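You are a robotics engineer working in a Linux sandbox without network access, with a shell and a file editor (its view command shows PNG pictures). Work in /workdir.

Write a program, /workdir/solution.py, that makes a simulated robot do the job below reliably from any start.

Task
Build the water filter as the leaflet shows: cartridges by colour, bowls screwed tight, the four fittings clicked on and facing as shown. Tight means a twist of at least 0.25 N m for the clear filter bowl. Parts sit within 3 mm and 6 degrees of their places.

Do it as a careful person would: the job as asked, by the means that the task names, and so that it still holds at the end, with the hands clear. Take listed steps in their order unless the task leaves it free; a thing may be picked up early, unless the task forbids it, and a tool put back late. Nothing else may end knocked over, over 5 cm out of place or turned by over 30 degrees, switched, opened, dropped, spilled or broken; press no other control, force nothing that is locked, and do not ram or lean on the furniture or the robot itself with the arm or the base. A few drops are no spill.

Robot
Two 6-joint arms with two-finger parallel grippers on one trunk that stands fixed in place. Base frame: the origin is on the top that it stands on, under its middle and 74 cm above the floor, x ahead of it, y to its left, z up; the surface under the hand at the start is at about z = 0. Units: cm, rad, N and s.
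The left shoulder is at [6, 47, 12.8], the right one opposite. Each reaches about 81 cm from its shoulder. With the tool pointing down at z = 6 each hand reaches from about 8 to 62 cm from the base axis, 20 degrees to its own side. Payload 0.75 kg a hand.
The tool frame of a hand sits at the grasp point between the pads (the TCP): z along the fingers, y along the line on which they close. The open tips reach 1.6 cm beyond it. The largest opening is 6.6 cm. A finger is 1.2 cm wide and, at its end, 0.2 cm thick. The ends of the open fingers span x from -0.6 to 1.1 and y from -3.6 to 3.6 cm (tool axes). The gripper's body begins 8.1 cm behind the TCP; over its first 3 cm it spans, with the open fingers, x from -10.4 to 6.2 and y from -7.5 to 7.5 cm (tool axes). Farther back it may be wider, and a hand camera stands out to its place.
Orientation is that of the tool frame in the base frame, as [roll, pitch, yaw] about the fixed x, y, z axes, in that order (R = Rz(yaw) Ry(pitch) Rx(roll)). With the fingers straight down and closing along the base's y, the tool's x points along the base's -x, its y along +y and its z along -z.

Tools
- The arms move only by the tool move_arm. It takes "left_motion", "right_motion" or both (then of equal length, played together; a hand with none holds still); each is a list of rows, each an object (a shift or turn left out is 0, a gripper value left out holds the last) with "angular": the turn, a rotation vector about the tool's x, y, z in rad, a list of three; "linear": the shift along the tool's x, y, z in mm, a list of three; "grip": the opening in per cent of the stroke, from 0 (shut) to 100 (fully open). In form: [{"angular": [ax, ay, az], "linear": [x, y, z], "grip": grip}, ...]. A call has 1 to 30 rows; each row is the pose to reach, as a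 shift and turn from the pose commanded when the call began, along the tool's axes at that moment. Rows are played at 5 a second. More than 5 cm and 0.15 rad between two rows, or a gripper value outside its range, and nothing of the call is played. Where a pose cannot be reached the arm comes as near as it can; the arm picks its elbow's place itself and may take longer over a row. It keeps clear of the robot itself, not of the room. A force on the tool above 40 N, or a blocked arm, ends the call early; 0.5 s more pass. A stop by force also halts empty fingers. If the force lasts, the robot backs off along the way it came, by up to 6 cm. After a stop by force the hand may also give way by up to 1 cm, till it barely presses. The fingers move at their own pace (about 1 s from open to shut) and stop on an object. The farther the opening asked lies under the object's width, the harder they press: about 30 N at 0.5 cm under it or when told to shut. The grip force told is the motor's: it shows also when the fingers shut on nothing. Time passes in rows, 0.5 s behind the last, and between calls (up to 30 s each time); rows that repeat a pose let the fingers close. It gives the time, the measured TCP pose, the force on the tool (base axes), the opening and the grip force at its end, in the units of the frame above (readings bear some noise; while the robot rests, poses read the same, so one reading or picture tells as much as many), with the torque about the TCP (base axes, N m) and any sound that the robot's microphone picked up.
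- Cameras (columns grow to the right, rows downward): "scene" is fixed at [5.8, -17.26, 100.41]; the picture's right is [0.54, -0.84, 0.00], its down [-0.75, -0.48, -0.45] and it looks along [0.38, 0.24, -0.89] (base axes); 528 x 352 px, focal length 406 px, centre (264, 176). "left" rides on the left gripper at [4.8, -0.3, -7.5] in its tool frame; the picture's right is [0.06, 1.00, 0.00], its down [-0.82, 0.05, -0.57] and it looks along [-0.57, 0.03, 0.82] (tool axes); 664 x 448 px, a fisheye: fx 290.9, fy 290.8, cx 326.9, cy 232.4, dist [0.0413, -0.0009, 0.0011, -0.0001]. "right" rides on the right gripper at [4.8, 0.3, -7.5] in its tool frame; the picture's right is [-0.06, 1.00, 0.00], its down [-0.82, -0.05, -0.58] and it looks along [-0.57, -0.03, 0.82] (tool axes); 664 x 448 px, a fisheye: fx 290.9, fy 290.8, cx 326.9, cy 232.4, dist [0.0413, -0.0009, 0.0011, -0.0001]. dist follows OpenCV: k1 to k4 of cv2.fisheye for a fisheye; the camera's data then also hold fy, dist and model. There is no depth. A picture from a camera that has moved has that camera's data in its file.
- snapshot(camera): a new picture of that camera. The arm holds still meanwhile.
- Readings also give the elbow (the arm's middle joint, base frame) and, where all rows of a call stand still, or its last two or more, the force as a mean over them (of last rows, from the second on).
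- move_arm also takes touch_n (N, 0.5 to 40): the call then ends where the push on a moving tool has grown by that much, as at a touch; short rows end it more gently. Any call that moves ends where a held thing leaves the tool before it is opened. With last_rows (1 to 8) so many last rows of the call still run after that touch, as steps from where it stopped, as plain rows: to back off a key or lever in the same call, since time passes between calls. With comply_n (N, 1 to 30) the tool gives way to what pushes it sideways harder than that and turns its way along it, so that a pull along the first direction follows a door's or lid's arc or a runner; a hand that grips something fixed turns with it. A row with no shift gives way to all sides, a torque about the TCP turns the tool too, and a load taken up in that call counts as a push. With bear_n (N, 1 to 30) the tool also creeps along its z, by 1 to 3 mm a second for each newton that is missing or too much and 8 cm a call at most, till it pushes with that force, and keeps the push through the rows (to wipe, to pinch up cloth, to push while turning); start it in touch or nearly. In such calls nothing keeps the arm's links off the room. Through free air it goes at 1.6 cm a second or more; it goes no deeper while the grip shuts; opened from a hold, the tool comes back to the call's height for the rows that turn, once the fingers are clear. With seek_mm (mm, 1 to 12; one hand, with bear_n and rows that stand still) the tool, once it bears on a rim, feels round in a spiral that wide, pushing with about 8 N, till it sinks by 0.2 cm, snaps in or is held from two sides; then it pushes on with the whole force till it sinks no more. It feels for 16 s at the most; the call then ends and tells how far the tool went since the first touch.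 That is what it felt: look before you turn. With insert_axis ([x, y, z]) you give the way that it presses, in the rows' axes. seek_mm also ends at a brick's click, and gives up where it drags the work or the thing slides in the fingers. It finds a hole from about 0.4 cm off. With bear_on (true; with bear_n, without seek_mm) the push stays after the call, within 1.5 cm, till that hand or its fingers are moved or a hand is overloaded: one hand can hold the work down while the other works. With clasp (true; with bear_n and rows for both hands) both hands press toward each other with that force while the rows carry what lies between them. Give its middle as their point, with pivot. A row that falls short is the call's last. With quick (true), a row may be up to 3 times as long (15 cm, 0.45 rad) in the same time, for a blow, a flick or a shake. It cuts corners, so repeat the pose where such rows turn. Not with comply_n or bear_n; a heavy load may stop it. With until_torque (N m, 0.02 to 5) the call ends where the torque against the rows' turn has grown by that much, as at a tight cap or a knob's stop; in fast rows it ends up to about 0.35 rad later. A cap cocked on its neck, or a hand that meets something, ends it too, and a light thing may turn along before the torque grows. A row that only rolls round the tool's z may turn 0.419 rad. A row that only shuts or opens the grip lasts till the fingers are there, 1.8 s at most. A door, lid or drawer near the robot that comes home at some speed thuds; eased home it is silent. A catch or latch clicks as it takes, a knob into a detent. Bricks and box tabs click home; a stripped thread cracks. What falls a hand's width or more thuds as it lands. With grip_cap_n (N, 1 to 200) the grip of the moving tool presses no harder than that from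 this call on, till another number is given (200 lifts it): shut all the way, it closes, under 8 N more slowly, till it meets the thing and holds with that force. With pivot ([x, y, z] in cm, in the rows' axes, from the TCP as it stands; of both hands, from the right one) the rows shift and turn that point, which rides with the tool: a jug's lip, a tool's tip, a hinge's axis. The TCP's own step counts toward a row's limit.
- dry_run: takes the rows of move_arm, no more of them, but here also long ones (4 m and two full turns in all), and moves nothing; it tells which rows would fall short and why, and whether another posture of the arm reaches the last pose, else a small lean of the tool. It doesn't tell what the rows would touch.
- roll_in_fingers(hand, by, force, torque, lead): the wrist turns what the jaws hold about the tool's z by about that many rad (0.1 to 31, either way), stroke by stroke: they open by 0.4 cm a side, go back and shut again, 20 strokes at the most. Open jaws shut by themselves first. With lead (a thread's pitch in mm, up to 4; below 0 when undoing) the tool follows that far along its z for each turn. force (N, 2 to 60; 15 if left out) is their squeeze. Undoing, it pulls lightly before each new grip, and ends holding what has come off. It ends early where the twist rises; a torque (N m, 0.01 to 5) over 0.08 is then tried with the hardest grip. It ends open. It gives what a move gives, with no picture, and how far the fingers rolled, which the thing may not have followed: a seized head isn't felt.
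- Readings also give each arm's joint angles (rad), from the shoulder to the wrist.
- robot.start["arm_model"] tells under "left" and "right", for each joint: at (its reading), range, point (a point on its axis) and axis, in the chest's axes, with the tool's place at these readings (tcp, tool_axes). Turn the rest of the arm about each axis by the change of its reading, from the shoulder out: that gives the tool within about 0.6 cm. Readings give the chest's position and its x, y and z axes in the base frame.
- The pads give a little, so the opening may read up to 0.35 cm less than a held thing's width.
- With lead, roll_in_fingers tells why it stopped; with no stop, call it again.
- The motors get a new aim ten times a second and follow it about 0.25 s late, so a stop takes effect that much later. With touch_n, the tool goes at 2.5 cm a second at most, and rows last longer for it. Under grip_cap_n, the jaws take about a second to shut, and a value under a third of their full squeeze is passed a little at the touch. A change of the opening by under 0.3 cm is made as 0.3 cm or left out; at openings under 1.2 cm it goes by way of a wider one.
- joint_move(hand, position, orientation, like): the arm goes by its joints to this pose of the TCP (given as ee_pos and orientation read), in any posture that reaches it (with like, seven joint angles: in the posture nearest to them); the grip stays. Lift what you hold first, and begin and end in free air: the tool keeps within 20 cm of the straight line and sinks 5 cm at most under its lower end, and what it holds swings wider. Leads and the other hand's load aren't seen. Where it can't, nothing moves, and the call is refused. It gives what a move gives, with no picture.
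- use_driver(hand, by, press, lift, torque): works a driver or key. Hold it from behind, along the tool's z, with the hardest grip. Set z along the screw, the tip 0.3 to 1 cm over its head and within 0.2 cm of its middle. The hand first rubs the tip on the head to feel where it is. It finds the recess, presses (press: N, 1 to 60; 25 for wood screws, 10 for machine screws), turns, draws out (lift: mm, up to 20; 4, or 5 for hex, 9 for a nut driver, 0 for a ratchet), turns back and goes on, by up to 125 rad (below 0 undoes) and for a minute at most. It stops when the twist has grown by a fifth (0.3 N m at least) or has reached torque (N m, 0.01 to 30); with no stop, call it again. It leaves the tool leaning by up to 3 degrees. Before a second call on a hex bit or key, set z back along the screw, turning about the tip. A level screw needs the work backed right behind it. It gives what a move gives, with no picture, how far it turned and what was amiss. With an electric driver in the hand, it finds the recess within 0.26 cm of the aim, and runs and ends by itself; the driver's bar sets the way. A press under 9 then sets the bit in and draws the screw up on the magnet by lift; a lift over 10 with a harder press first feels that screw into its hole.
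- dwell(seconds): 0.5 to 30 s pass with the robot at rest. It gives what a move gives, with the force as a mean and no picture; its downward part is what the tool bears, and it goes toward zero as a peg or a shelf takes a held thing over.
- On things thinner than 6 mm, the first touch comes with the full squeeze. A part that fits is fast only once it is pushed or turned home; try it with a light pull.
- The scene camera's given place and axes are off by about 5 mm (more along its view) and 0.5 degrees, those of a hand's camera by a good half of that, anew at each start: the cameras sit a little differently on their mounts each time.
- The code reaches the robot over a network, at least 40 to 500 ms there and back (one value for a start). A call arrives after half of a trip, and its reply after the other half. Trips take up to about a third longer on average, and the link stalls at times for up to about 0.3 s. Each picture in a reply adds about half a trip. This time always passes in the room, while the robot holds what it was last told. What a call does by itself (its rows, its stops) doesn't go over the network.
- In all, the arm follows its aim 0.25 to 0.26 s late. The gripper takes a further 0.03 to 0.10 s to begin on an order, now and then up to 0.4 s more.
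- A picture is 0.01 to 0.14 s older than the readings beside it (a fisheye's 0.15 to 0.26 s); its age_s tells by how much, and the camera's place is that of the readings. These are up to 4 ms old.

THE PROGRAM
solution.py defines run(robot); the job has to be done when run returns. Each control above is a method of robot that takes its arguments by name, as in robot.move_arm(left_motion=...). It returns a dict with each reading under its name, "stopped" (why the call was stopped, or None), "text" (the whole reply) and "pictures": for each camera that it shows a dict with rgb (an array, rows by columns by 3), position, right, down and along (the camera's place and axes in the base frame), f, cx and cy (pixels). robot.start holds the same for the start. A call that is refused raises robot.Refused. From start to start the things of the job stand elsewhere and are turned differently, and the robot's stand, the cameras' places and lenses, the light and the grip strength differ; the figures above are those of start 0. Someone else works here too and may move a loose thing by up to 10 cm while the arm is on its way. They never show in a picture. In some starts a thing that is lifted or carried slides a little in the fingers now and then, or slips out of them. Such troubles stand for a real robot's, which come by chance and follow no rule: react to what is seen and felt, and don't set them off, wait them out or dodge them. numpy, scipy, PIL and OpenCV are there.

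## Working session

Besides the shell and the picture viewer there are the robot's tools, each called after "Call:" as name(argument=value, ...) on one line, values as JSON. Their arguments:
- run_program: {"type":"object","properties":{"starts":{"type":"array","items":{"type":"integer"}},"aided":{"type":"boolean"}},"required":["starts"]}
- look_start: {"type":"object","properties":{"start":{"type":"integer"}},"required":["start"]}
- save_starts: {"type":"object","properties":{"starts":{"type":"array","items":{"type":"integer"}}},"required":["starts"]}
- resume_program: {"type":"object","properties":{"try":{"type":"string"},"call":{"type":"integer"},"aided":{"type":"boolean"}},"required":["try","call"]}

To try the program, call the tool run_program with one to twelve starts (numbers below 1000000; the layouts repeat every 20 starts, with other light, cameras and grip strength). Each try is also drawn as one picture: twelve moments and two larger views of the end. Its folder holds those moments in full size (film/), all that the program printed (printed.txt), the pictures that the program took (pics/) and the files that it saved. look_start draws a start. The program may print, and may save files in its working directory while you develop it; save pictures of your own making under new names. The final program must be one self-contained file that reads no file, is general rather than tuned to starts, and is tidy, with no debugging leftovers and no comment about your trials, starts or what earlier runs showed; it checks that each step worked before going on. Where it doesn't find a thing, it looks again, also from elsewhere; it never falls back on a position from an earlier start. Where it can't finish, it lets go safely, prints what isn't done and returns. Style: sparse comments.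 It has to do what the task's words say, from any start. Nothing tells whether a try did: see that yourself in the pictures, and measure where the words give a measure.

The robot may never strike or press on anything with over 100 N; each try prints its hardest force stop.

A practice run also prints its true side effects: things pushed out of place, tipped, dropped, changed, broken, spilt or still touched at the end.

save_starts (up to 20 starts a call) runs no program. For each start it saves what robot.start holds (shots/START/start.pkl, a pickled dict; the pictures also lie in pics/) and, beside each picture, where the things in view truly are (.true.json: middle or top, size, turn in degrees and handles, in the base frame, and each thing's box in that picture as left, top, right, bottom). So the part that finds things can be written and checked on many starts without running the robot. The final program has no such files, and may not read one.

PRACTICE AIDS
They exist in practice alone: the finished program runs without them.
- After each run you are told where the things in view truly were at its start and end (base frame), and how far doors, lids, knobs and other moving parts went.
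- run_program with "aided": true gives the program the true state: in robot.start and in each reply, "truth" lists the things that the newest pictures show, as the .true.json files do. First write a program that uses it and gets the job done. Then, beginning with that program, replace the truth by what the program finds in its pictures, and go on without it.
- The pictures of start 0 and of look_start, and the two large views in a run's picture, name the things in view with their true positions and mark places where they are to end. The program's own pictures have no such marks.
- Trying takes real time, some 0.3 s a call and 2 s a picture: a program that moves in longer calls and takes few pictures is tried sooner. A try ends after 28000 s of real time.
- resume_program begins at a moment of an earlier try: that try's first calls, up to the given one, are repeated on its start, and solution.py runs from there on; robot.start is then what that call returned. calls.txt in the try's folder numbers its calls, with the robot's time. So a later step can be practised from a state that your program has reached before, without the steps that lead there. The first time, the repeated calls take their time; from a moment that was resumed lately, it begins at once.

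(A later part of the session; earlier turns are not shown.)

```bash
cd /workdir; cat src/f_bench.py src/g_job.py
```

```text
KIT = {RING: 3, PLUG: 3, CARTRIDGES['yellow']: 1, CARTRIDGES['green']: 1, LEVER: 1, BOWL: 3,
       CARTRIDGES['dark']: 1, GAUGE: 1, ELBOW: 1, SPOUT: 1}

# What pictures teach of each arm: its joints' offsets, the place of its root, the place of its camera,
# and an error that holds only near one pose. Then the base's x, y and yaw.
ARM_SPREAD = np.r_[0.02, 0.012, 0.01, 0.05, 0.035, 0.05, np.repeat([0.5, 0.008, 0.3, 0.006, 0.04, 0.0025], 3)]
SPREAD = np.r_[ARM_SPREAD, ARM_SPREAD, 2.0, 2.0, 0.06]
CREEP, SHOVE = np.array([0.015, 0.015, 0.0004]), np.array([1.2, 1.2, 0.1])  # how the base may have moved
STANDING = np.array([0.5, 0.5, 0.2, 0.008, 0.008, 0.1])
LIKELY = np.array([0.5, 0.5, 0.3, 0.03, 0.03, 0.1])
FALLEN = np.array([0.5, 0.5, 0.5, 0.15, 0.15, 0.2])


class Thing:
    """A part: loose at `pose` in the robot's frame, or fitted at `seat` in the base's."""

    def __init__(self, kind, pose, spread):
        self.kind, self.seat, self.lost, self.fast, self.moved = kind, None, False, False, False
        self.place(pose, spread)

    def place(self, pose, spread=0.4 * STANDING):
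        self.pose, self.doubt = pose, np.diag(spread ** 2)

    def middle(self):
        return carry(self.pose, self.kind.middle)


def posts_of(posts, T):
    """Upright cylinders round a part that stands or lies at T: x, y, top, radius."""
    slant = np.sqrt(max(0, 1 - T[2, 2] ** 2))
    return np.vstack([np.c_[carry(T, np.c_[posts[:, :2], share * posts[:, 3]]) + slant * posts[:, 2:3] * Z, posts[:, 2]]
                      for share in ((1,) if T[2, 2] > 0.98 else (0.15, 0.5, 0.85))])


class Bench:
    """Keeps track of what stands where."""

    def __init__(self, robot):
        self.robot, self.things, self.stands = robot, [], np.zeros((0, 4))
        self.x, self.doubt, self.landmarks = np.zeros(len(SPREAD)), np.diag(SPREAD ** 2), list(BASE.pieces)
        self.left, self.right = self.arms = [Arm(robot, side, self.x[self.share(side)]) for side in ('left', 'right')]

    def share(self, side):
        first = len(ARM_SPREAD) * (side == 'right')
        return slice(first, first + len(ARM_SPREAD))

    def base(self, x=None):
        x = self.x if x is None else x
        return upright((x[-3], x[-2], MAT), x[-1])

    def fix(self, thing, seat):
        """Counts a part as fitted; the opaque ones help to keep the base in sight."""
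        thing.seat = seat
        if thing.kind in (*CARTRIDGES.values(), PLUG):
            self.landmarks += [Solid(carry(seat, p.points), p.colour, p.weight) for p in thing.kind.pieces]

    def standing(self, skip=None):
        """The base and the parts that aren't in a hand, with their poses."""
        base, away = self.base(), (skip, self.left.held, self.right.held)
        return [(BASE, base)] + [(t.kind, t.pose if t.seat is None else base @ t.seat)
                                 for t in self.things if t not in away and not t.lost]

    def posts(self, skip=None):
        return np.vstack([posts_of(kind.posts, T) for kind, T in self.standing(skip)])

    def room(self, points, posts):
        """How far each point is from the things that stand about."""
        beside = np.linalg.norm(points[:, None, :2] - posts[:, :2], axis=2) - posts[:, 3]
        above = points[:, None, 2] - posts[:, 2]
        return np.where((beside > 0) & (above > 0), np.hypot(beside, above), np.maximum(beside, above)).min(1)

    def floor(self, points, posts):
        """The height of what lies under each point."""
        over = np.linalg.norm(points[:, None, :2] - posts[:, :2], axis=2) < posts[:, 3] + 0.1
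        return np.where(over, posts[:, 2], MAT).max(1)

    def scene(self, view, standing, camera=None):
        """The fingers, what they hold and things that stand about, in the frame of a hand's camera."""
        arm = view.arm
        back = inv(arm.camera(view.q) if camera is None else camera)
        held = [(arm.held.kind.pieces, inv(arm.mount) @ arm.hold)] if arm.held else []
        return [(view.fingers, inv(arm.mount))] + [(kind.pieces, back @ T) for kind, T in standing] + held

    def track(self, view):
        """Improves what is known of the arm and of the base's place; tells whether the base was seen."""
        arm, mine = view.arm, self.share(view.arm.side)
        here, keep = arm.camera(view.q)[:3, 3], np.ones(len(self.x))
        keep[mine][18:], arm.looked_from = np.exp(-0.1 - norm(here - arm.looked_from) / 8), here
        self.x *= keep
        self.doubt = keep[:, None] * self.doubt * keep + np.diag((1 - keep ** 2) * SPREAD ** 2)
        others = self.standing()[1:]

        def sight(x):
            return inv(arm.camera(view.q, x[mine])) @ self.base(x)

        guess = sight(self.x)
        J = np.array([gap(guess, sight(self.x + 1e-4 * d)) for d in np.eye(len(self.x))]).T / 1e-4
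        best = None
        for moved in (CREEP, SHOVE):
            doubt = self.doubt + np.diag(np.r_[np.zeros(len(self.x) - 3), moved ** 2])
            root = np.linalg.cholesky(J @ doubt @ J.T)
            fit = Fit(view, self.landmarks, lambda z: twist(root @ z, guess[:3, 3]) @ guess, 6,
                      lambda T: self.scene(view, others, self.base() @ inv(T)))
            if best is None or fit.share > max(best[0].share + 0.15, 0.7) and fit.count > 60:
                best = fit, doubt, doubt @ J.T @ np.linalg.inv(root).T
            if fit.share > 0.75 or fit.edges.weight.sum() < 50:
                break
        fit, self.doubt, gain = best
        seen = fit.share > 0.6 and fit.count > 15
        if seen:
            self.x += gain @ fit.x
            self.doubt = self.doubt - gain @ (np.eye(6) - fit.cov) @ gain.T
        return seen

    def measure(self, view, thing, pose, doubt):
        """Fits a part near a pose. The fit holds the pose that it found, and the doubt that is left."""
        back, others = inv(view.arm.camera(view.q)), self.scene(view, self.standing(thing))
        root, middle = np.linalg.cholesky(doubt), carry(pose, thing.kind.middle)
        fit = Fit(view, thing.kind.pieces, lambda x: back @ twist(root @ x, middle) @ pose, 6, lambda T: others)
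        fit.pose, fit.doubt = twist(root @ fit.x, middle) @ pose, root @ fit.cov @ root.T
        return fit

    def see(self, view, thing, slack, poses=None):
        """Looks for a part where it was, or at the best of some poses; tells whether it is there."""
        doubt = thing.doubt + np.diag(np.r_[slack, slack, 0.08, 0.004, 0.004, 0.01] ** 2)
        fit = max((self.measure(view, thing, pose, doubt) for pose in poses or [thing.pose]), key=lambda f: f.share * f.count)
        seen = fit.share > thing.kind.clarity and fit.count > 20
        if seen:
            thing.pose, thing.doubt = fit.pose, fit.doubt
        return seen

    def see_held(self, view):
        """Measures how the part sits in the fingers; tells whether it was seen."""
        arm = view.arm
        pieces, others = arm.grasp.pieces or arm.held.kind.pieces, self.scene(view, self.standing())[:-1]
        fits = []
        for spread in (0.25, 0.8):
            play = spread * arm.grasp.play
            fit = Fit(view, pieces, lambda x: inv(arm.mount) @ twist(x * play) @ arm.hold, 6, lambda T: others)
            fits.append((fit.share - 0.1 * len(fits), fit.count, twist(fit.x * play) @ arm.hold))
            if fit.share > 0.7 and fit.count > 15:
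                break
        share, count, hold = max(fits, key=lambda f: f[0])
        seen = share > 0.5 and count > 15
        if seen:
            arm.hold = hold
        return seen

    def search(self, view, thing, cells, spread):
        """The best fits of a part in the cells of a level grid, leaving out those on other parts."""
        kind, camera = thing.kind, view.arm.camera(view.q)
        taken = np.array([carry(T, k.middle) for k, T in self.standing(thing)])

        def vacant(pose):
            return np.linalg.norm(taken - carry(pose, kind.middle), axis=1).min() > 1.8

        found = scan(view, camera, kind.pieces, cells, 5.0, self.scene(view, [])[:1])
        poses = [pose for score, pose in found[:40] if score > 0.25 and vacant(pose)]
        fits = [self.measure(view, thing, pose, np.diag(spread ** 2)) for pose in poses[:8]]
        return sorted((f for f in fits if f.share > kind.clarity + 0.11 and f.count > 25 and vacant(f.pose)),
                      key=lambda f: -f.share * np.sqrt(f.count))

    def grid(self, middle, radius):
        """Spots on the mat and on the base round a point."""
        spots = np.array([[x, y, 0] for x in range(-35, 36, 5) for y in range(-35, 36, 5)], float)
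        spots = spots[np.linalg.norm(spots, axis=1) < radius] + [*middle[:2], MAT]
        local = np.abs(carry(inv(self.base()), spots))
        return spots + SLAB * Z * ((local[:, :1] < 6.4) & (local[:, 1:2] < 13.8))

    def missing(self, kind):
        return KIT[kind] - sum(t.kind is kind for t in self.things)

    def collect(self, view):
        """Looks all over a picture for the parts of the kit that haven't been found."""
        spots = self.grid(view.arm.camera(view.q)[:3, 3], 33)
        for kind in filter(self.missing, KIT):
            free = spots[self.room(spots * [1, 1, 0] + MAT * Z, self.posts()) > -1.5] * [1, 1, 0] + MAT * Z
            cells = [upright(p, self.x[-1]) @ kind.rest for p in free]
            for fit in self.search(view, Thing(kind, frame(), STANDING), cells, STANDING):
                if self.missing(kind) and self.room(fit.pose[None, :3, 3], self.posts())[0] > 1.2:
                    self.things.append(Thing(kind, fit.pose, 0.5 * STANDING))
                    stand = posts_of(kind.stand, upright((*fit.pose[:2, 3], MAT), self.x[-1]))
                    self.stands = np.vstack([self.stands, stand])
HIGH = 17.5


def pose(p, heading=0.0, lean=0.0):
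    return frame(p, pointing(np.radians(heading), np.radians(lean)))


def raised(T, by):
    return frame(Z * by) @ T


class Scout(Bench):
    """Moves the hands about and finds the things."""

    def park(self, arm):
        goal = pose((24, 36 * arm.sign, 25), -20 * arm.sign)
        if norm(gap(arm.hand(), goal)[:3]) > 4:
            self.travel(arm, goal)

    def make_way(self, arm):
        self.park(self.right if arm is self.left else self.left)

    def lowest(self, arm, hand):
        """The lowest point of the hand and its load."""
        low = min(hand[2, 3] - 1.7, carry(hand, HOUSING)[:, 2].min())
        return min(low, arm.held.kind.heights(hand @ arm.hold)[0] - 0.3) if arm.held else low

    def within_reach(self, arm, hand):
        """The pose, drawn toward the shoulder as far as it has to be."""
        for _ in range(30):
            if arm.reaches(hand, 0.5):
                break
            to = unit((arm.chain.shoulder - hand[:3, 3] + 20 * hand[:3, 2]) * [1, 1, 0])
            hand = frame(to if norm(hand[:2, 3] - arm.chain.shoulder[:2]) > 35 else -to) @ hand
        return hand

    def over(self, arm, hand, level):
        """The pose, raised till the hand and its load are above a level."""
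        return self.within_reach(arm, raised(hand, max(0, level - self.lowest(arm, hand))))

    def climb(self, arm, level):
        if self.lowest(arm, arm.hand()) < level - 0.5:
            arm.move(self.over(arm, arm.hand(), level))

    def travel(self, arm, goal):
        """Goes to a pose over the top of all that stands in between."""
        start = arm.hand()
        way = gap(start, goal)
        line = start[:3, 3] + np.linspace(0, 1, 20)[:, None] * way[:3]
        tops = [kind.heights(T)[1] for kind, T in self.standing()
                if np.linalg.norm(line[:, :2] - T[:2, 3], axis=1).min() < (18 if kind is BASE else 11)]
        unknown = not self.things or any(thing.lost and thing is not arm.held for thing in self.things)
        level = HIGH - 1.7 if unknown else max(tops, default=MAT) + 2.0
        if norm(way[:2]) < 1.5 and norm(way[3:]) < 0.2:
            level = MAT
        self.climb(arm, level)
        arm.regain()
        stops = [self.over(arm, goal, level)] if self.lowest(arm, goal) < level - 0.1 else []
        if abs(arm.roll(goal) - arm.roll(start)) > 120:
            middle = (arm.hand()[:3, 3] + goal[:3, 3]) / 2
            heading = arm.outward(middle) + (arm.roll(goal) + arm.roll(start)) / 2
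            stops.insert(0, self.over(arm, pose(middle, heading), level))
        if not arm.move(*stops, goal):
            raise Trouble(f'the {arm.side} arm was stopped on its way')

    def look(self, arm, hand=None):
        """Takes a picture, from a pose if one is given, and keeps track of the base with it."""
        if hand is not None:
            self.travel(arm, self.within_reach(arm, hand))
        view = arm.look()
        view.tracked = self.track(view)
        return view

    def visit(self, arm, x, y, z, heading, lean):
        """Looks from a pose that is given for the left hand, relative to the base."""
        view = self.look(arm, self.base() @ pose((x, y * arm.sign, z), heading * arm.sign, lean))
        arm.find_fingers(view)
        return view

    def find_base(self):
        view = View(self.robot.snapshot(camera='scene')['pictures']['scene'])
        cells = [upright((x, y, MAT), yaw) for x in range(15, 66, 10) for y in range(-30, 31, 10) for yaw in np.linspace(-0.6, 0.6, 13)]
        for _, guess in scan(view, view.read, BASE.pieces, cells, 10, [])[:4]:
            self.x[-3:] = *guess[:2, 3], turn_of(guess[:3, :3])[2]
            if self.visit(self.left, -1, 8, 18, 0, 0).tracked:
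                return
        raise Trouble('the base was not found')

    def calibrate(self, arm):
        places = ((-1, 8, 18, 0, 0), (2, 6, 17, -50, 5), (2, -2, 17, -55, 35), (-2, 8, 17, -95, 15), (-9, 4, 17, 20, 20))
        for _ in range(2):
            if sum(self.visit(arm, *place).tracked for place in places) > 3 and arm.mount_share:
                return
        raise Trouble(f'the {arm.side} camera could not be calibrated')

    def survey(self, arm, places):
        for view in [self.visit(arm, *place) for place in places]:
            self.collect(view)

    def prepare(self):
        for arm in self.arms:
            self.park(arm)
        self.find_base()
        for arm in self.arms:
            self.calibrate(arm)
            self.survey(arm, ((-11, 4, 18, 0, 0), (-11, 24, 18, 0, 0), (1, 26, 18, 0, 0)))
            self.park(arm)
        for arm in self.arms:
            if any(map(self.missing, KIT)):
                self.survey(arm, ((-8, 10, 16, -40, 0), (-4, 20, 16, -40, 0), (-7, 32, 16, 30, 0), (-14, 22, 16, 20, 10)))
                self.park(arm)

    def sightings(self, view, thing, poses, spot):
        """Fits of a part that was lost: at the given poses, else anywhere round a spot and however it may lie."""
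        kind, spots = thing.kind, self.grid(spot, 13)
        fits = [self.measure(view, thing, T, np.diag(LIKELY ** 2)) for T in poses]
        yield from sorted((f for f in fits if f.share > kind.clarity + 0.15 and f.count > 25), key=lambda f: -f.share)[:1]
        fits = self.search(view, thing, [upright(p, self.x[-1]) @ kind.rest for p in spots], STANDING)[:1]
        fits += self.search(view, thing, [kind.laid(R, p) for p in spots for R in kind.falls()], FALLEN)[:2]
        yield from sorted(fits, key=lambda f: -f.share)

    def refind(self, thing, poses):
        """Looks round the place where a part was last seen, and then at it from another side."""
        last, poses = thing.middle(), [thing.pose, *poses]
        for x, y, heading in ((0, 0, 0), (0, 0, 50), (-9, 0, 0), (0, 12, 0), (0, -12, 0), (7, 0, -30),
                              (-10, 14, 0), (-10, -14, 0), (0, 26, 0), (0, -26, 0), (-20, 0, 0)):
            spot = np.r_[last[:2] + (x, y), HIGH]
            arm = min(self.arms, key=lambda a: norm(a.chain.shoulder - spot) + 0.3 * norm(a.hand()[:3, 3] - spot))
            self.make_way(arm)
            arm.width = STROKE
            for fit in self.sightings(self.look(arm, pose(spot, -heading * arm.sign)), thing, poses, spot):
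                thing.pose, thing.doubt = fit.pose, fit.doubt
                turned = heading_of(arm.hand()) - np.copysign(60, arm.roll(arm.hand()))
                if self.see(self.look(arm, pose(np.r_[thing.middle()[:2], HIGH], turned)), thing, 0.15):
                    thing.lost = False
                    return
        raise Trouble(f'the {thing.kind.name} was not found again')
```

```bash
cd /workdir; cat src/h_hands.py src/i_job.py
```

```text
SPINS = np.array([upright((0, 0, 0), np.radians(a)) for a in range(-180, 180, 10)])
Take = namedtuple('Take', 'cost arm hand grip on goal', defaults=(None,) * 3)


def both(points, opening):
    """Points of one finger, on both."""
    return np.vstack([(points + Y * opening / 2) * [1, side, 1] for side in (1, -1)])


def steep(hands):
    """Those of some poses in which the fingers point down and close about level."""
    return np.nonzero((hands[:, 2, 2] < -0.57) & (np.abs(hands[:, 2, 1]) < 0.45))[0]


def easiest(takes):
    return next((t for t in sorted(takes, key=lambda t: t.cost) if t.cost < np.inf and t.arm.reaches(t.hand)), None)


class Hands(Scout):
    """Takes parts up and carries them. A take has the hand `on` its part, and the part's `goal` in the base's frame."""

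    def strain(self, arm, hand, opening, rise, posts):
        """How awkward it is to have the hand at a pose and to lift it from there."""
        wrist = hand[:3, 3] - 20 * hand[:3, 2] - arm.chain.shoulder
        far, near = max(norm(wrist), norm(wrist + Z * rise)), norm(wrist[:2])
        if far > 59 or near < 14 or abs(arm.roll(hand)) > 165:
            return np.inf
        points = carry(hand, np.vstack([both(SHANK, opening), HOUSING]))
        behind = 15 - carry(inv(self.base()), points)[:, 0].max()
        room = min(self.room(points, posts).min(), points[:, 2].min() - MAT, behind)
        if room < 0.2:
            return np.inf
        return max(0, far - 53) ** 2 / 5 + max(0, 24 - near) / 3 + 2 * max(0, 1.8 - room) ** 2 + 10 * abs(hand[2, 1])

    def takes(self, thing, T, leans=None):
        """The best ways to take a part that lies at T, for each arm, grip and lean."""
        posts = self.posts(thing)
        under = np.vstack([posts, self.stands])
        for rank, grip in enumerate(thing.kind.grips):
            tips = np.vstack([both(TIP, grip.opening), both(TIP, grip.width)])
            for lean in leans or grip.leans:
                hands, options = T @ np.array([grip.hand(side, lean) for side in grip.sides]), []
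                for hand in hands[steep(hands)]:
                    low = carry(hand, tips)
                    lift = max(0, np.max(self.floor(low, under) + 0.02 - low[:, 2]))
                    if lift < grip.dip - 0.12:
                        cost = 12 * rank + 6 * lift + abs(heading_of(hand)) / 30 + abs(175 - tilt_of(hand)) / 10
                        options.append((cost, raised(hand, lift)))
                for arm in self.arms:
                    takes = [Take(cost + self.strain(arm, hand, grip.opening, 4, posts), arm, hand, grip, inv(T) @ hand)
                             for cost, hand in options]
                    yield from filter(None, [easiest([t]) for t in takes] if thing.kind.faces else [easiest(takes)])

    def plan(self, thing, takes, seat, low, high):
        """The easiest of some takes with which a part can be held between two heights over a seat."""
        posts, goals, options = self.posts(thing), seat[None] if thing.kind.faces else seat @ SPINS, []
        for take in takes:
            hands = raised(self.base(), low) @ goals @ take.on
            for k in steep(hands):
                cost = self.strain(take.arm, hands[k], take.grip.opening, high - low, posts) + abs(heading_of(hands[k])) / 60
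                options.append(take._replace(cost=take.cost + cost, hand=hands[k], goal=goals[k]))
        return easiest(options)

    def direct(self, thing, T, seat):
        return self.plan(thing, self.takes(thing, T), seat, 1.9 * (thing.kind is RING), thing.kind.mouth + 0.8)

    def detour(self, thing, seat):
        """The take that sets a part down on the mat, more upright or within better reach."""
        kind, base, best = thing.kind, self.base(), (95 + tilt_of(thing.pose), None)
        takes, posts = list(self.takes(thing, thing.pose, range(-130, 131, 10))), np.vstack([self.posts(thing), self.stands])
        strips = np.array([[[x, y + strip, 0] for x in np.arange(-14, 5, 0.5) for y in np.arange(-4, 4, 0.5)] for strip in range(-28, 29, 8)])
        spots = [s[np.argmax(np.minimum(self.room(carry(base, s), posts), 4.6) - 0.01 * np.abs(s[:, 0] + 10))] for s in strips]
        for rest in (kind.laid(R, spot) for R in kind.falls() for spot in spots):
            room = self.room(carry(base @ rest, kind.points[::3]) * [1, 1, 0] + MAT * Z, posts).min()
            take = room > 0.3 and tilt_of(rest) < best[0] and self.plan(thing, takes, rest, 0, 6)
            if take and take.cost + tilt_of(rest) < best[0]:
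                onward = self.direct(thing, base @ rest, seat)
                cost = take.cost + (onward.cost if onward else 100) + tilt_of(rest) + 2 * max(0, 1.2 - room)
                best = min(best, (cost, take), key=lambda option: option[0])
        return best[1]

    def pick(self, thing, take):
        arm, grip, kind = take.arm, take.grip, thing.kind

        def goal(height):
            return raised(thing.pose @ take.on, height)

        over = kind.heights(thing.pose)[1] + 2.6 - goal(0)[2, 3]
        self.make_way(arm)
        arm.width = grip.opening
        self.travel(arm, goal(over))
        for height, slack in ((over, 0.8), (0.45, 0.25)):
            if height < over:
                arm.move(goal(height), step=0.8)
            if not self.see(self.look(arm), thing, slack):
                raise Trouble(f'the {kind.name} is not where it was')
            arm.settle(goal(height), 0.2, tries=2)
        arm.settle(goal(0), 0.08, 1.0 * Z)
        arm.grip(0, kind.squeeze)
        if abs(arm.opening - grip.width + 0.1) > min(0.45, 0.5 * grip.width):
            raise Trouble(f'the fingers missed the {kind.name}')
        hold = inv(arm.hand()) @ thing.pose
        point, axis = carry(hold, grip.point), hold[:3, 2]
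        centring = twist(np.r_[0, -grip.wall - point[1], 0, axis[1] * np.cross(Y, axis)], point)
        arm.held, arm.grasp, arm.hold = thing, grip, centring @ hold
        arm.move(raised(arm.hand(), 2.5), step=0.8)
        self.watch(arm, needed=True)

    def watch(self, arm, needed=False):
        """Looks at the base and at the part in the hand."""
        if not self.see_held(self.look(arm)) and needed and not self.see_held(self.look(arm)):
            raise Trouble(f'the {arm.held.kind.name} is not seen in the hand')

    def offset(self, arm, goal):
        """How far the held part is from a goal."""
        return (inv(self.base()) @ arm.hand() @ arm.hold - goal)[:3, 3]

    def centred(self, arm, goal, height):
        """The hand's pose that holds its part straight over a goal."""
        return raised(self.base() @ goal, height) @ inv(arm.hold)

    def align(self, arm, goal, height, within):
        """Brings the held part over its goal by sight."""
        for _ in range(5):
            self.watch(arm, needed=True)
            if self.strain(arm, self.centred(arm, goal, height), arm.grasp.width, 0, self.posts()) == np.inf:
                raise Trouble(f'the {arm.held.kind.name} has slid too far in the fingers')
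            off = self.offset(arm, goal) - height * Z
            close = norm(off[:2]) < 0.25 and abs(off[2]) < 0.5
            if arm.settle(self.centred(arm, goal, height), within, arm.hold[:3, 3]) and close:
                return
        raise Trouble(f'the {arm.held.kind.name} would not line up')

    def set_down(self, arm, goal):
        """Stands the held part on the mat or on its holder."""
        for height, move in ((5.5, self.travel), (1.6, Arm.move)):
            move(arm, self.centred(arm, goal, height))
            self.watch(arm)
            arm.settle(self.centred(arm, goal, height), 0.08, arm.hold[:3, 3])
        arm.move(self.centred(arm, goal, 0.5), step=0.5, free=False)
        arm.press(self.centred(arm, goal, 0), 3)
        self.watch(arm)
        self.leave(arm, self.release(arm))

    def release(self, arm):
        thing = arm.let_go()
        arm.grip(arm.grasp.opening - 0.3)
        return thing

    def leave(self, arm, thing):
        """Lifts the open hand off a part."""
        hand = arm.hand()
        arm.move(raised(hand, max(thing.kind.heights(thing.pose)[1] + 2.6 - hand[2, 3], 1)), step=0.8)

    def free_hands(self):
        """Puts back what is held, opens the fingers and lifts them clear."""
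        for arm in self.arms:
            if arm.held:
                with suppress(Trouble):
                    self.set_down(arm, inv(self.base()) @ arm.held.pose)
            if arm.held:
                self.release(arm)
            if self.lowest(arm, arm.hand()) < HIGH - 2.2:
                arm.grip(arm.opening + 1.2)
                self.climb(arm, HIGH - 1.7)
SHIFTS = ((0, 0), (0, 0), (-0.2, 0), (0.2, 0), (0, 0.2), (0, -0.2), (-0.4, 0), (0.4, 0))
SEATED = np.array([0.15, 0.15, 0.3, 0.03, 0.03, 0.08])
TIGHT = 0.4


class Job(Hands):
    """Builds the filter."""

    def seatings(self, thing, seat):
        """The ways in which a part may sit on its seat; a ring may hang on the rim of its socket."""
        T = self.base() @ seat
        return [T] + [T @ frame(0.68 * Z, turn(0.26 * axis)) for axis in CIRCLE[:-1:6] if thing.kind is RING]

    def review(self, arm, thing, seat):
        """Looks how a part that was let go sits on its seat, and takes the hand off it."""
        def seen():
            view = self.look(arm)
            thing.place(self.base() @ seat, SEATED)
            return self.see(view, thing, 0.05, self.seatings(thing, seat))

        near = seen()
        self.leave(arm, thing)
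        if not (near or seen()):
            raise Trouble(f'the {thing.kind.name} is not seen on its seat')

    def insert(self, arm, goal):
        """Pushes the held part onto its seat. Where it stops on the rim, it is tried again a little to one side."""
        kind = arm.held.kind
        for shift in SHIFTS:
            aim = frame((*shift, 0)) @ goal
            self.align(arm, aim, kind.mouth + 0.5, 0.05)
            arm.move(self.centred(arm, aim, kind.mouth - 0.6), step=0.4, free=False)
            if kind is PLUG or self.offset(arm, goal)[2] < kind.mouth - 0.3:
                self.watch(arm)
                for force in kind.pushes:
                    height = self.offset(arm, goal)[2] - (0.9 if force < 10 else 0.4)
                    arm.press(self.centred(arm, aim, max(0, height)), force)
                    self.watch(arm)
                    if self.offset(arm, goal)[2] < 0.12 and force >= 20:
                        break
                if self.offset(arm, goal)[2] < 0.5:
                    return
            arm.move(self.centred(arm, aim, kind.mouth + 0.6), step=0.5, free=False)
        raise Trouble(f'the {kind.name} would not go on')

    def place(self, thing, take, seat):
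        kind, arm, goal = thing.kind, take.arm, take.goal
        self.pick(thing, take)
        self.travel(arm, self.centred(arm, goal, kind.mouth + 1.3))
        if kind is RING:
            self.align(arm, goal, kind.mouth + 0.5, 0.05)
        elif kind is BOWL:
            self.align(arm, goal, kind.mouth + 0.3, 0.15)
            arm.move(self.centred(arm, goal, 2.1), step=1.0)
            self.align(arm, goal, 1.6, 0.05)
            for force in (2, 6):
                arm.press(self.centred(arm, goal, 0.5), force)
                self.watch(arm)
        else:
            self.insert(arm, goal)
        self.review(arm, self.release(arm), seat)

    def touch(self, thing, point, opening):
        """Brings fingertips over a point in the base's frame; gives the arm and its pose for a shift from that point."""
        grip, posts, options = thing.kind.grips[0], self.posts(thing), []
        for side, lean in product(grip.sides, grip.leans):
            R, edge = pointing(np.radians(side), np.radians(lean)), np.clip(lean / 5 + 1, -1, 1)
            tip = np.array([0.45 + 0.35 * edge, 0, 1.51 + 0.04 * edge])
            on = frame(point - R @ tip, R)
            options += [Take(self.strain(arm, self.base() @ on, opening, 3, posts) + abs(side) / 60 + abs(lean - grip.leans[0]) / 10
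                             + norm(gap(arm.hand(), self.base() @ on)[:3]) / 30, arm, self.base() @ on, tip, on) for arm in self.arms]
        best = easiest(options)
        if not best:
            raise Trouble(f'no hand can press on the {thing.kind.name}')

        def touching(shift):
            return self.base() @ frame(shift) @ best.on

        arm = best.arm
        self.make_way(arm)
        arm.width = grip.opening if thing.kind is SPOUT else opening
        self.travel(arm, touching((thing.kind.heights(thing.pose)[1] - MAT - point[2] + 1.2) * Z))
        if thing.kind is SPOUT:
            self.look(arm)
            arm.settle(touching((thing.kind.top - 1) * Z), 0.15, best.grip, tries=2)
            arm.move(touching(0.9 * Z), step=0.8)
        self.look(arm)
        arm.grip(opening)
        arm.regain()
        arm.settle(touching(0.9 * Z), 0.06, best.grip)
        return arm, touching

    def push_ring(self, thing, seat):
        """Pushes the high side of a ring down and off the rim of its socket."""
        T = inv(self.base()) @ thing.pose
        out = -unit(T[:3, 2] * [1, 1, 0] + 0.1 * (T - seat)[:3, 3] * [1, 1, 0])
        high = carry(T, 2.62 * unit(out @ T[:3, :3] * [1, 1, 0]) + 0.48 * Z)
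        arm, touching = self.touch(thing, high - 0.08 * out, 0)
        arm.press(touching(0.25 * out - 0.7 * Z), 4)
        arm.move(touching(0.25 * out + 1.0 * Z), step=0.5, free=False)
        arm.grip(3)
        self.review(arm, thing, seat)

    def push_home(self, thing, seat):
        height, opening = thing.kind.pushed_at
        above = (inv(self.base() @ seat) @ thing.pose)[2, 3]
        arm, touching = self.touch(thing, carry(seat, (height + above) * Z), opening)
        for force in (14, 22, 30):
            arm.press(touching(min(0.1 - above, 0) * Z), force)
            if arm.snapped:
                break
        arm.move(touching(0.9 * Z), step=0.5, free=False)
        arm.grip(thing.kind.grips[0].opening)
        self.review(arm, thing, seat)

    def sweep(self, thing, seat):
        """The arm and lean that can turn a bowl on its socket farthest, and the headings between which they can."""
        grip, posts, options = BOWL.grips[0], self.posts(thing), []
        for arm, lean in product(self.arms, grip.leans):
            run = []
            for heading in range(-140, 141, 5):
                hand = self.base() @ seat @ grip.hand(heading, lean)
                easy = self.strain(arm, hand, STROKE, 1.0, posts) < 4.5 and arm.reaches(hand)
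                run = run + [heading] if easy else []
                if len(run) > 6:
                    first, last = run[-1], run[-27:][0]
                    options.append((first - last - 1.5 * lean - abs(first + last) / 20, arm, lean, first, last))
        if not options:
            raise Trouble('no hand can turn the bowl')
        return max(options, key=lambda option: option[0])[1:]

    def stroke(self, arm, seat, degrees, step):
        """Turns the gripped bowl clockwise about its axis; tells whether its twist stopped the hand."""
        start, axis = arm.hand(), carry(self.base() @ seat, (0, 0, 0))
        angles = np.linspace(0, -np.radians(degrees), int(degrees / step) + 2)[1:]
        aims, _, _ = arm.course([twist(np.r_[0, 0, 0, 0, 0, a], axis) @ start for a in angles])
        arm.send([aim + arm.give(aim, 5) for aim in aims + aims[-1:]], until_torque=TIGHT)
        return 'torque' in arm.stopped

    def screw(self, thing, seat):
        """Turns a bowl till it resists, and then once more, slowly and with a new grip."""
        arm, lean, first, last = self.sweep(thing, seat)

        def around(heading, height=0.3):
            return raised(self.base() @ seat, height) @ BOWL.grips[0].hand(heading, lean)

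        self.make_way(arm)
        arm.width = STROKE
        self.travel(arm, self.within_reach(arm, around(first, 4.7)))
        self.look(arm)
        arm.settle(self.within_reach(arm, around(first, 4.7)), 0.15, tries=2)
        arm.move(around(first), step=0.8)
        idle, resists = 0.27, False
        for _ in range(int(1500 / (first - last)) + 3):
            arm.grip(0)
            if abs(arm.opening - 5.3) > 0.45:
                raise Trouble('the fingers missed the bowl')
            slowly = resists
            resists = self.stroke(arm, seat, 10, 0.5 if slowly else 5) or arm.torque[2] > idle + 0.3
            tight = slowly and resists
            if not resists:
                idle = min(idle, arm.torque[2])
                resists = self.stroke(arm, seat, first - last - 10, 5)
            arm.relax()
            arm.grip(STROKE)
            if tight:
                break
            self.look(arm)
            arm.regain()
            now = heading_of(inv(self.base()) @ arm.hand())
            arm.follow([around(h) for h in np.linspace(now, first, int(abs(first - now) / 7) + 2)])
        self.review(arm, thing, seat)
        thing.fast = tight and (inv(self.base() @ seat) @ thing.pose)[2, 3] < 0.25

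    def advance(self, thing, seat):
        """Does what a part needs next, going by how it lies; tells when it needs nothing more."""
        kind, off = thing.kind, inv(self.base() @ seat) @ thing.pose
        aside, height, tilt, turned = norm(off[:2, 3]), off[2, 3], tilt_of(off), abs(heading_of(off)) * kind.faces
        if kind.faces and aside < 0.8:
            thing.fast = self.left.snapped or self.right.snapped
        if thing.fast or kind is not BOWL and not kind.faces and aside < 0.3 and abs(height) < 0.2 and tilt < 5:
            return True
        if kind is RING and aside < 0.9 and abs(height) < 1.8:
            self.push_ring(thing, seat)
        elif aside < 0.8 and abs(height) < (1.0 if kind is BOWL else kind.mouth - 0.4) and tilt < 10 and turned < 3.5:
            (self.screw if kind is BOWL else self.push_home)(thing, seat)
        else:
            take = self.direct(thing, thing.pose, seat)
            awkward = not take or kind is BOWL and take.cost > 7 and not thing.moved
            detour = awkward and self.detour(thing, seat)
            if detour:
                self.pick(thing, detour)
                self.set_down(detour.arm, detour.goal)
                thing.moved = True
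            elif take:
                self.place(thing, take, seat)
            else:
                raise Trouble(f'no hand can take the {kind.name} to its place')
        return False

    def fit(self, kind, seat):
        parts = [t for t in self.things if t.kind is kind and t.seat is None]
        if not parts:
            raise Trouble(f'no {kind.name} was found')
        thing = min(parts, key=lambda t: norm(t.pose[:2, 3] - self.base()[:2, 3]))
        self.left.snapped = self.right.snapped = False
        for _ in range(12):
            if thing.lost:
                self.free_hands()
                self.refind(thing, self.seatings(thing, seat))
            try:
                if self.advance(thing, seat):
                    return self.fix(thing, seat)
            except Trouble as trouble:
                print(f'Trying again: {trouble}.')
                thing.lost = True
        raise Trouble(f'the {kind.name} could not be fitted')

    def to_do(self):
        return [step for step in STEPS if not any(thing.seat is step[1] for thing in self.things)]

    def finish(self):
        with suppress(Trouble):
            self.free_hands()
        for arm in self.arms:
            with suppress(Trouble):
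                self.park(arm)
        for kind, _, place in self.to_do():
            print(f'Not done: the {kind.name} on {place}.')


def run(robot):
    job = Job(robot)
    try:
        job.prepare()
        for kind, seat, _ in job.to_do():
            job.fit(kind, seat)
    except Trouble as trouble:
        print(f'Stopped: {trouble}.')
    job.finish()
```

```bash
cd /workdir; cat dev/build.py dev/harness.py dev/xl.py dev/full.py dev/x_drop.py dev/which.py dev/show.py dev/lg.sh dev/ck.py dev/plans.py; cat /tmp/plan.py; ls runs | tail -40
```

```text
"""build.py [dev scripts] [checkpoint.pkl]: joins src/*.py (and dev scripts) into solution.py"""
import sys, glob, base64, zlib, pickle
parts=[open(f).read().strip('\n') for f in sorted(glob.glob('/workdir/src/*.py'))]
for f in sys.argv[1:]:
    if f.endswith('.pkl'):
        parts.append('RESUME = %r'%base64.b64encode(zlib.compress(open(f,'rb').read())).decode()); print('resume at call',pickle.load(open(f,'rb'))['n'])
    else: parts.append(open(f).read().strip('\n'))
open('/workdir/solution.py','w').write('\n\n\n'.join(parts)+'\n')
compile(open('/workdir/solution.py').read(),'solution.py','exec')
import pickle, time, base64, zlib, traceback
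np.set_printoptions(precision=2, suppress=True, linewidth=200)
class Spy:
    def __init__(s, robot, n=0):
        s.r, s.start, s.Refused, s.n, s.truth, s.out = robot, robot.start, robot.Refused, n, None, open('log.txt', 'w')
        s.clock = 0; s.snaps = 0
    def __getattr__(s, name):
        def f(**kw):
            t0 = time.time(); r = getattr(s.r, name)(**kw); s.n += 1; dt = f'[{time.time()-t0:.1f}s {r.get("clock", s.clock):.0f}]'
            s.clock = r.get('clock', s.clock)
            if r.get('truth'): s.truth = r['truth']
            opts = {k: v for k, v in kw.items() if 'motion' not in k and k not in ('like', 'position', 'orientation')}
            side = kw.get('hand') or ('left' if 'left_motion' in kw else 'right')
            if name == 'snapshot': s.snaps += 1; log('  #', s.n, dt, 'snapshot', kw['camera'], s.snaps)
            else:
                extra = [l for l in r['text'].split('\n') if not l.startswith(('left_', 'right_', 'clock', 'chest', 'left joints', 'right joints'))]
                log('  #', s.n, dt, name, len(kw.get(side + '_motion', [])), opts or '', r.get(side + '_ee_pos'), 'F', r.get(side + '_wrist_force'), 'T', r.get(side + '_torque'), 'o', r.get(side + '_opening'), r.get(side + '_gripper_force'), r['stopped'] or '', ' | '.join(extra))
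            return r
        return f
SPY = None
def log(*a):
    print(*a, file=SPY.out, flush=True)
def say(*a):
    log(*a); print(*a)
ALL = {k.name: k for k in KIT}
ARMF = ['q', 'aim', 'aim_known', 'bias', 'told_mount', 'mount', 'mount_share', 'width', 'hold', 'opening', 'looked_from', 'snapped', 'stopped', 'torque', 'force']
GRIPS = [g for k in KIT for g in k.grips]
def state(job):
    return dict(n=SPY.n, model={k: SPY.start[k] for k in ('arm_model', 'chest position', 'chest axes')}, x=job.x, doubt=job.doubt, stands=job.stands,
        things=[(t.kind.name, {k: v for k, v in vars(t).items() if k != 'kind'}) for t in job.things],
        arms=[({k: getattr(a, k) for k in ARMF}, job.things.index(a.held) if a.held else None, GRIPS.index(a.grasp) if a.grasp else None) for a in job.arms])
def mark(job, tag):
    pickle.dump(state(job), open(f'ck_{tag}.pkl', 'wb')); log('CHECKPOINT', tag, SPY.n, 'clock', SPY.clock)
def restore(robot, s):
    job = Job.__new__(Job); job.robot = robot; job.things = []
    job.x, job.doubt, job.stands, job.landmarks = s['x'].copy(), s['doubt'].copy(), s['stands'], list(BASE.pieces)
    for name, d in s['things']:
        t = Thing(ALL[name], frame(), STANDING); vars(t).update(d); job.things.append(t)
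        if t.seat is not None: job.fix(t, next(st[1] for st in STEPS if st[0] is t.kind and norm((st[1] - t.seat)[:3, 3]) < 1))
    job.arms = []
    for side, (d, h, g) in zip(('left', 'right'), s['arms']):
        a = Arm.__new__(Arm); vars(a).update(d); a.robot, a.side, a.sign = robot, side, 1 if side == 'left' else -1
        a.chain = Chain(s['model'], side); a.held = None if h is None else job.things[h]; a.grasp = None if g is None else GRIPS[g]
        a.x = job.x[job.share(side)]; job.arms.append(a)
    job.left, job.right = job.arms
    return job
RESUME = None
JOB = None
def begin(robot):
    global SPY, JOB
    SPY = Spy(robot)
    if RESUME:
        s = pickle.loads(zlib.decompress(base64.b64decode(RESUME))); SPY.n = s['n']; SPY.start = {**robot.start, **s['model']}
        JOB = restore(SPY, s)
    else: JOB = Job(SPY)
    return JOB
_look = Arm.look
def look(self):
    v = _look(self); v.n = SPY.n; v.fits = []
    pickle.dump(dict(state=state(JOB), side=self.side, truth=SPY.truth, view={k: (x.astype(np.uint8) if k == 'rgb' else x) for k, x in vars(v).items() if k not in ('arm', 'fingers', 'slopes', 'fits')}), open(f'view_{v.n:04d}.pkl', 'wb'))
    return v
Arm.look = look
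_fit = Fit.__init__
def fit_init(self, view, pieces, *a, **k):
    _fit(self, view, pieces, *a, **k)
    name = next((kind.name for kind in [BASE, *KIT] if kind.pieces[0] is pieces[0]), 'fingers')
    if SPY: log('      fit', getattr(view, 'n', 0), name, f'{self.share:.2f} {self.count:.0f}', f'|x|={norm(self.x):.1f}', self.x if len(self.x) == 6 else '')
    if SPY and hasattr(view, 'fits') and len(self.good):
        view.fits.append((name, self.edges.pixels(self.place(self.x)), self.good)); pickle.dump(view.fits, open(f'fits_{view.n:04d}.pkl', 'wb'))
Fit.__init__ = fit_init
def truths(word=''):
    T = SPY.truth or []
    T = T['things'] if isinstance(T, dict) else T
    return [(t['name'], t['centre'], t['yaw'], t['tilt']) for t in T if word in t['name']]
def mine(word,T): return min(truths(word),key=lambda t:norm(np.array(t[1][:2])-T[:2,3]),default=None)
def nearest(job,kind): return min((t for t in job.things if t.kind is kind and t.seat is None),key=lambda t:norm(t.pose[:2,3]-job.base()[:2,3]))
def brief(a):
    if isinstance(a,Arm): return a.side
    if isinstance(a,Thing): return a.kind.name+brief(a.pose)
    if isinstance(a,Kind): return a.name
    if isinstance(a,Take): return f'<{a.cost:.1f} {a.arm.side} g{GRIPS.index(a.grip) if a.grip in GRIPS else ""} lean {180-tilt_of(a.on):.0f} side {heading_of(a.on):.0f} hand h{heading_of(a.hand):.0f} l{180-tilt_of(a.hand):.0f} goal {brief(a.goal)}>'
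    if isinstance(a,np.ndarray): return f'{a[:3,3]}t{tilt_of(a):.0f}h{heading_of(a):.0f}' if a.shape==(4,4) else str(a)
    if isinstance(a,(list,tuple)): return '('+' '.join(brief(x) for x in a[:6])+')'
    if isinstance(a,float): return f'{a:.2f}'
    return 'view' if isinstance(a,View) else 'fn' if callable(a) else str(a)
def traced(cls,name,loud=False):
    f=getattr(cls,name)
    def g(self,*a,**k):
        try: r=f(self,*a,**k)
        except Exception as e:
            if not getattr(e,'told',0): e.told=1; log(f'!! {SPY.n} {name}: {type(e).__name__} {e}')
            raise
        (say if loud else log)(f'{SPY.n} {name}',brief(a),'->',brief(r)); return r
    setattr(cls,name,g)
for _n in 'insert set_down push_home touch screw sweep stroke pick align release detour refind push_ring offset find_base calibrate survey travel free_hands advance'.split(): traced(Job,_n)
traced(Arm,'press'); traced(Arm,'settle')
_jfit=Job.fit
def jfit(self,kind,seat,*a):
    mark(self,f'{SPY.n:04d}'); log('=====',kind.name,seat[:3,3]); return _jfit(self,kind,seat,*a)
Job.fit=jfit
_watch=Job.watch
def watch(self,arm,*a,**k):
    try: return _watch(self,arm,*a,**k)
    finally:
        if arm.held:
            T=arm.hand()@arm.hold; log('   held',brief(T),'hold',arm.hold[:3,3],'lean',round(180-tilt_of(arm.hold),1),'truth',mine(arm.held.kind.name.split()[-1],T))
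Job.watch=watch
_review=Job.review
def review(self,arm,thing,seat):
    _review(self,arm,thing,seat); off=inv(self.base()@seat)@thing.pose
    log(f'{SPY.n} REVIEW',thing.kind.name,off[:3,3],f'tilt {tilt_of(off):.1f} yaw {heading_of(off):.1f}','truth',mine(thing.kind.name.split()[-1],thing.pose),'base',self.x[-3:]*[1,1,57.3],truths('base'))
Job.review=review
_place=Job.place
def place(self,thing,take,seat):
    log(f'{SPY.n} PLACE',brief(thing),brief(take)); return _place(self,thing,take,seat)
Job.place=place
ONLY=None
def run(robot):
    job=begin(robot); t0=time.time()
    try:
        if not RESUME: job.prepare()
        bad=[]
        for kind,seat,place in job.to_do():
            if ONLY and kind not in ONLY: continue
            if kind is PLUG and any(k in CARTRIDGES.values() and abs(y-seat[1,3])<1 for k,y in bad): continue
            try: job.fit(kind,seat)
            except Trouble as e:
                say('SKIP',SPY.n,kind.name,place,e); bad.append((kind,seat[1,3]))
                job.free_hands()
                for arm in job.arms: job.park(arm)
                job.things=[t for t in job.things if not t.lost]
                SPY.snapshot(camera='scene'); log('TRUTH',truths())
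    except Trouble as e: say('Stopped:',e)
    except Exception: say(traceback.format_exc()[-900:])
    mark(job,'end')
    if ONLY: job.to_do=lambda: []
    job.finish(); SPY.snapshot(camera='scene'); log('TRUTH',truths()); say('calls',SPY.n,'pics',SPY.snaps,'real',round(time.time()-t0))
# PLAN: start -> [(step, what)], what = ('drop', share of the way, height of its lowest point) | ('off', dx, dy) | ('twist',) | None
_run=run; TODO=[None]
_travel=Job.travel
def travel(self,arm,goal):
    w=TODO[0]
    if arm.held and w and w[0]=='drop':
        TODO[0]=None; self.climb(arm,w[2]); s=arm.hand()
        if w[1]: arm.move(self.over(arm,twist(gap(s,goal)*w[1]*[1,1,0,1,1,1],s[:3,3])@s,w[2]))
        t=arm.let_go(); arm.grip(arm.opening+1.0); arm.grip(0); log('DROPPED',t.kind.name,brief(t.pose)); raise Trouble('test drop of '+t.kind.name)
    return _travel(self,arm,goal)
Job.travel=travel
_align=Job.align
def align(self,arm,goal,h,within):
    w=TODO[0]
    if w and w[0]=='off': TODO[0]=None; goal=frame((w[1],w[2],0))@goal
    return _align(self,arm,goal,h,within)
Job.align=align
_rev=Job.review
def rev(self,arm,thing,seat):
    w=TODO[0]
    if w and w[0]=='twist' and self.strokes:
        TODO[0]=None; log('TWIST before',(SPY.snapshot(camera=arm.side) and 0),mine('bowl',arm.hand()))
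        arm.grip(0)
        for k in range(12):
            start, axis = arm.hand(), carry(self.base() @ seat, (0, 0, 0))
            if k==0: s0=start; arm.regain()
            aims,_,_=arm.course([twist(np.r_[0,0,0,0,0,np.radians(0.5*(k+1))],axis)@s0])
            arm.send(aims*3); SPY.snapshot(camera=arm.side); log('TWIST',k,round(heading_of(arm.hand())-heading_of(s0),2),arm.torque,mine('bowl',arm.hand()))
        arm.relax(); arm.grip(STROKE)
    return _rev(self,arm,thing,seat)
Job.review=rev; Job.strokes=0
_stroke=Job.stroke
def stroke(self,*a): self.strokes+=1; return _stroke(self,*a)
Job.stroke=stroke
_ref=Job.refind
def refind(self,thing,poses):
    try: _ref(self,thing,poses)
    finally: log(f'{SPY.n} REFOUND',not thing.lost,brief(thing),thing.middle(),'truth',mine(thing.kind.name.split()[-1],thing.pose))
Job.refind=refind
_fit2=Job.fit
def run(robot):
    plan=PLAN[which(robot)]; STEPS[:]=[STEPS[k] for k,_ in plan]; whats=[w for _,w in plan]
    global ONLY; ONLY=list(KIT)
    def fit(self,kind,seat):
        TODO[0]=whats[[s[1] is seat for s in STEPS].index(True)]; return _fit2(self,kind,seat)
    Job.fit=fit
    _run(robot)
STARTS={(35.52, 22.18, 23.16): 0, (32.36, 14.5, 25.48): 1, (29.41, 19.79, 31.1): 2, (36.05, 21.3, 23.15): 3, (33.98, 24.48, 23.16): 4, (32.5, 14.27, 28.31): 5, (33.89, 24.56, 23.15): 6, (32.37, 14.53, 23.08): 7, (32.86, 13.22, 23.08): 8, (35.24, 22.58, 23.22): 9, (30.02, 18.86, 27.57): 10, (30.0, 18.88, 27.91): 11, (32.99, 12.94, 23.11): 12, (28.73, 20.8, 30.59): 13, (32.39, 14.45, 23.06): 14, (31.65, 15.86, 23.12): 15, (30.04, 18.71, 26.56): 16, (31.54, 16.17, 23.15): 17, (32.22, 14.79, 23.06): 18, (30.75, 17.66, 26.94): 19}
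def which(robot):
    p=np.array(robot.start['left_ee_pos']); return min(STARTS.items(),key=lambda kv:norm(p-kv[0]))[1]
import sys; sys.path.insert(0,'/workdir/dev')
from vis import *
import os
exec(open('/workdir/dev/harness.py').read().split('_look = Arm.look')[0])
def rundir(r): return sorted(glob.glob(f'/workdir/runs/{int(r):03d}_*'))[0] if str(r).isdigit() else '/workdir/runs/'+r
def load(r,n):
    d=pickle.load(open(f'{rundir(r)}/view_{n:04d}.pkl','rb')); job=restore(None,d['state']); v=View.__new__(View); vars(v).update(d['view'])
    v.rgb=v.rgb.astype(np.float32); v.slopes={}; v.arm=getattr(job,d['side']); v.fingers=fingers(v.arm.opening); v.truth=d['truth']
    return job,v
def numbers(r): return [int(f[-8:-4]) for f in sorted(glob.glob(f'{rundir(r)}/view_*.pkl'))]
def picture(r,n,scale=1.0,crop=None,dots=True,gamma=0.8):
    d=pickle.load(open(f'{rundir(r)}/view_{n:04d}.pkl','rb')); im=(255*(d['view']['rgb']/255)**gamma).astype(np.uint8)
    im=cv2.resize(im,None,fx=scale,fy=scale,interpolation=cv2.INTER_CUBIC if scale>1 else cv2.INTER_AREA); f=f'{rundir(r)}/fits_{n:04d}.pkl'
    if dots and os.path.exists(f):
        for name,uv,good in pickle.load(open(f,'rb')):
            for u,g in zip(uv,good): cv2.circle(im,tuple(np.round(((u+.5)*scale-.5)*8).astype(int)),6,(0,255,0) if g else (255,0,255),-1,cv2.LINE_AA,3)
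    im=im[::-1,::-1]
    if crop: im=im[int(crop[1]*scale):int(crop[3]*scale),int(crop[0]*scale):int(crop[2]*scale)]
    im=np.ascontiguousarray(im); cv2.putText(im,str(n),(3,14),0,0.5,(255,255,0),1); return im
if __name__=='__main__':
    import argparse
    p=argparse.ArgumentParser(); p.add_argument('run'); p.add_argument('n',nargs='*',type=int); p.add_argument('-s',type=float,default=0.8); p.add_argument('-c',type=int,default=3); p.add_argument('--crop',type=int,nargs=4); p.add_argument('-p',action='store_true'); p.add_argument('-o',default='a')
    a=p.parse_args(); N=numbers(a.run)
    ns=[n if n in N else min(N,key=lambda m:abs(m-n)) for n in a.n] or N
    mont([picture(a.run,n,a.s,a.crop,not a.p) for n in ns],f'/workdir/v/{a.o}.png',cols=min(a.c,len(ns)))
#!/bin/bash
# lg.sh RUN_start FROM TO [width]: compact log between two calls
awk -v a=$2 -v b=$3 '/^  # /{n=$2} n>=a && n<=b' /workdir/runs/$1/log.txt | sed -E "s/\[[0-9.]+s ([0-9]+)\]/t\1/; s/; the commanded.*//; s/stops so far.*//; s/0 \{'hand': '(left|right)'\}/\1/; s/ +/ /g; s/\[ /[/g" | cut -c1-${4:-170}
"""ck.py RUN CALL: checkpoint from a saved view -> /tmp/ck.pkl"""
import sys,glob,pickle
d=sorted(glob.glob(f'/workdir/runs/{int(sys.argv[1]):03d}_*'))[0]
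pickle.dump(pickle.load(open(f'{d}/view_{int(sys.argv[2]):04d}.pkl','rb'))['state'],open('/tmp/ck.pkl','wb'))
"""offline: the plans for the true layouts"""
import sys; sys.path.insert(0,'/workdir/dev')
from show import *
exec(open('/workdir/dev/xl.py').read().split('def traced')[0])
class R:
    def __init__(s,n): s.start=pickle.load(open(f'/workdir/shots/{n}/start.pkl','rb'))
def layout(n):
    job=Job(R(n)); T=json.load(open(glob.glob(f'/workdir/shots/{n}/pics/*scene*.true.json')[0])); T=T['things'] if isinstance(T,dict) else T
    b=next(t for t in T if 'base' in t['name']); job.x[-3:]=*b['centre'][:2],np.radians((b['yaw']+45)%90-45)
    L=[(RING,-13,y) for y in (18.5,26,33.5)]+[(PLUG,-4.5,y) for y in (18.5,26,33.5)]+[(CARTRIDGES[c],3.5,y) for c,y in (('green',18.5),('yellow',26),('dark',33.5))]
    L+=[(BOWL,3,-20),(BOWL,3,-30),(BOWL,-6,-33.5),(ELBOW,-13,8),(GAUGE,-13,-1),(LEVER,-11.75,-9.5),(SPOUT,-9,-21.5)]
    for k,x,y in L:
        P=job.base()@frame((x,y,0)); job.things.append(Thing(k,P@k.rest,STANDING)); job.stands=np.vstack([job.stands,posts_of(k.stand,P)])
    return job
def walk(job,thing,seat,out):
    for _ in range(4):
        take=job.direct(thing,thing.pose,seat)
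        det=(not take or thing.kind is BOWL and take.cost>7 and not thing.moved) and job.detour(thing,seat)
        if det: out.append('VIA'+brief(det)); thing.pose=job.base()@det.goal; thing.moved=True
        else: out.append(brief(take).split(' goal')[0]); return take
if __name__=='__main__':
  for n in map(int,sys.argv[1:]):
    job=layout(n); print('start',n,job.x[-3:])
    for kind,seat,place in STEPS:
        t0=time.time(); thing=nearest(job,kind); out=[]; walk(job,thing,seat,out); thing.pose=job.base()@seat
        if kind is BOWL: out.append(brief(job.sweep(thing,seat)))
        job.fix(thing,seat); print('  ',kind.name[-9:],place[-1],*out,f'{time.time()-t0:.1f}s')
D=lambda s,h:('drop',s,h)
PLAN={0:[(0,D(0,7)),(1,D(0.4,8)),(2,D(0.9,8))],1:[(3,D(0,8)),(4,D(0.3,11))],2:[(5,None),(8,D(0,7))],3:[(5,None),(8,D(0.5,13))],
4:[(11,D(0.4,13))],5:[(11,('twist',))],6:[(12,D(0,7)),(13,D(0,7))],7:[(12,D(0.3,15)),(13,D(0.6,12))],8:[(14,D(0,7)),(15,D(0,7))],9:[(14,D(0.4,14)),(15,D(0.4,10))],
10:[(0,('off',0.3,0)),(1,('off',0,0.3)),(2,('off',-0.25,-0.2))],11:[(0,('off',-0.3,0.1)),(1,('off',0.2,-0.3)),(2,('off',0.5,0.2))]}
025_start2
025_start3
025_start4
025_start5
025_start6
026_start0
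027_start1
027_start10
027_start11
027_start12
027_start2
027_start3
027_start4
027_start5
027_start6
027_start7
027_start8
027_start9
028_start13
028_start14
028_start15
028_start7
029_start13
029_start14
029_start15
029_start16
029_start17
029_start19
030_start0
030_start1
030_start10
030_start11
030_start2
030_start3
030_start4
030_start5
030_start6
030_start7
030_start8
030_start9
```

```bash
cd /workdir; python3 dev/build.py dev/harness.py dev/xl.py dev/full.py; wc -l solution.py; df -h /workdir | tail -1; du -sh runs
```

```text
1693 solution.py
/dev/vda        252G  7.5G   74G  10% /
6.0G	runs
```

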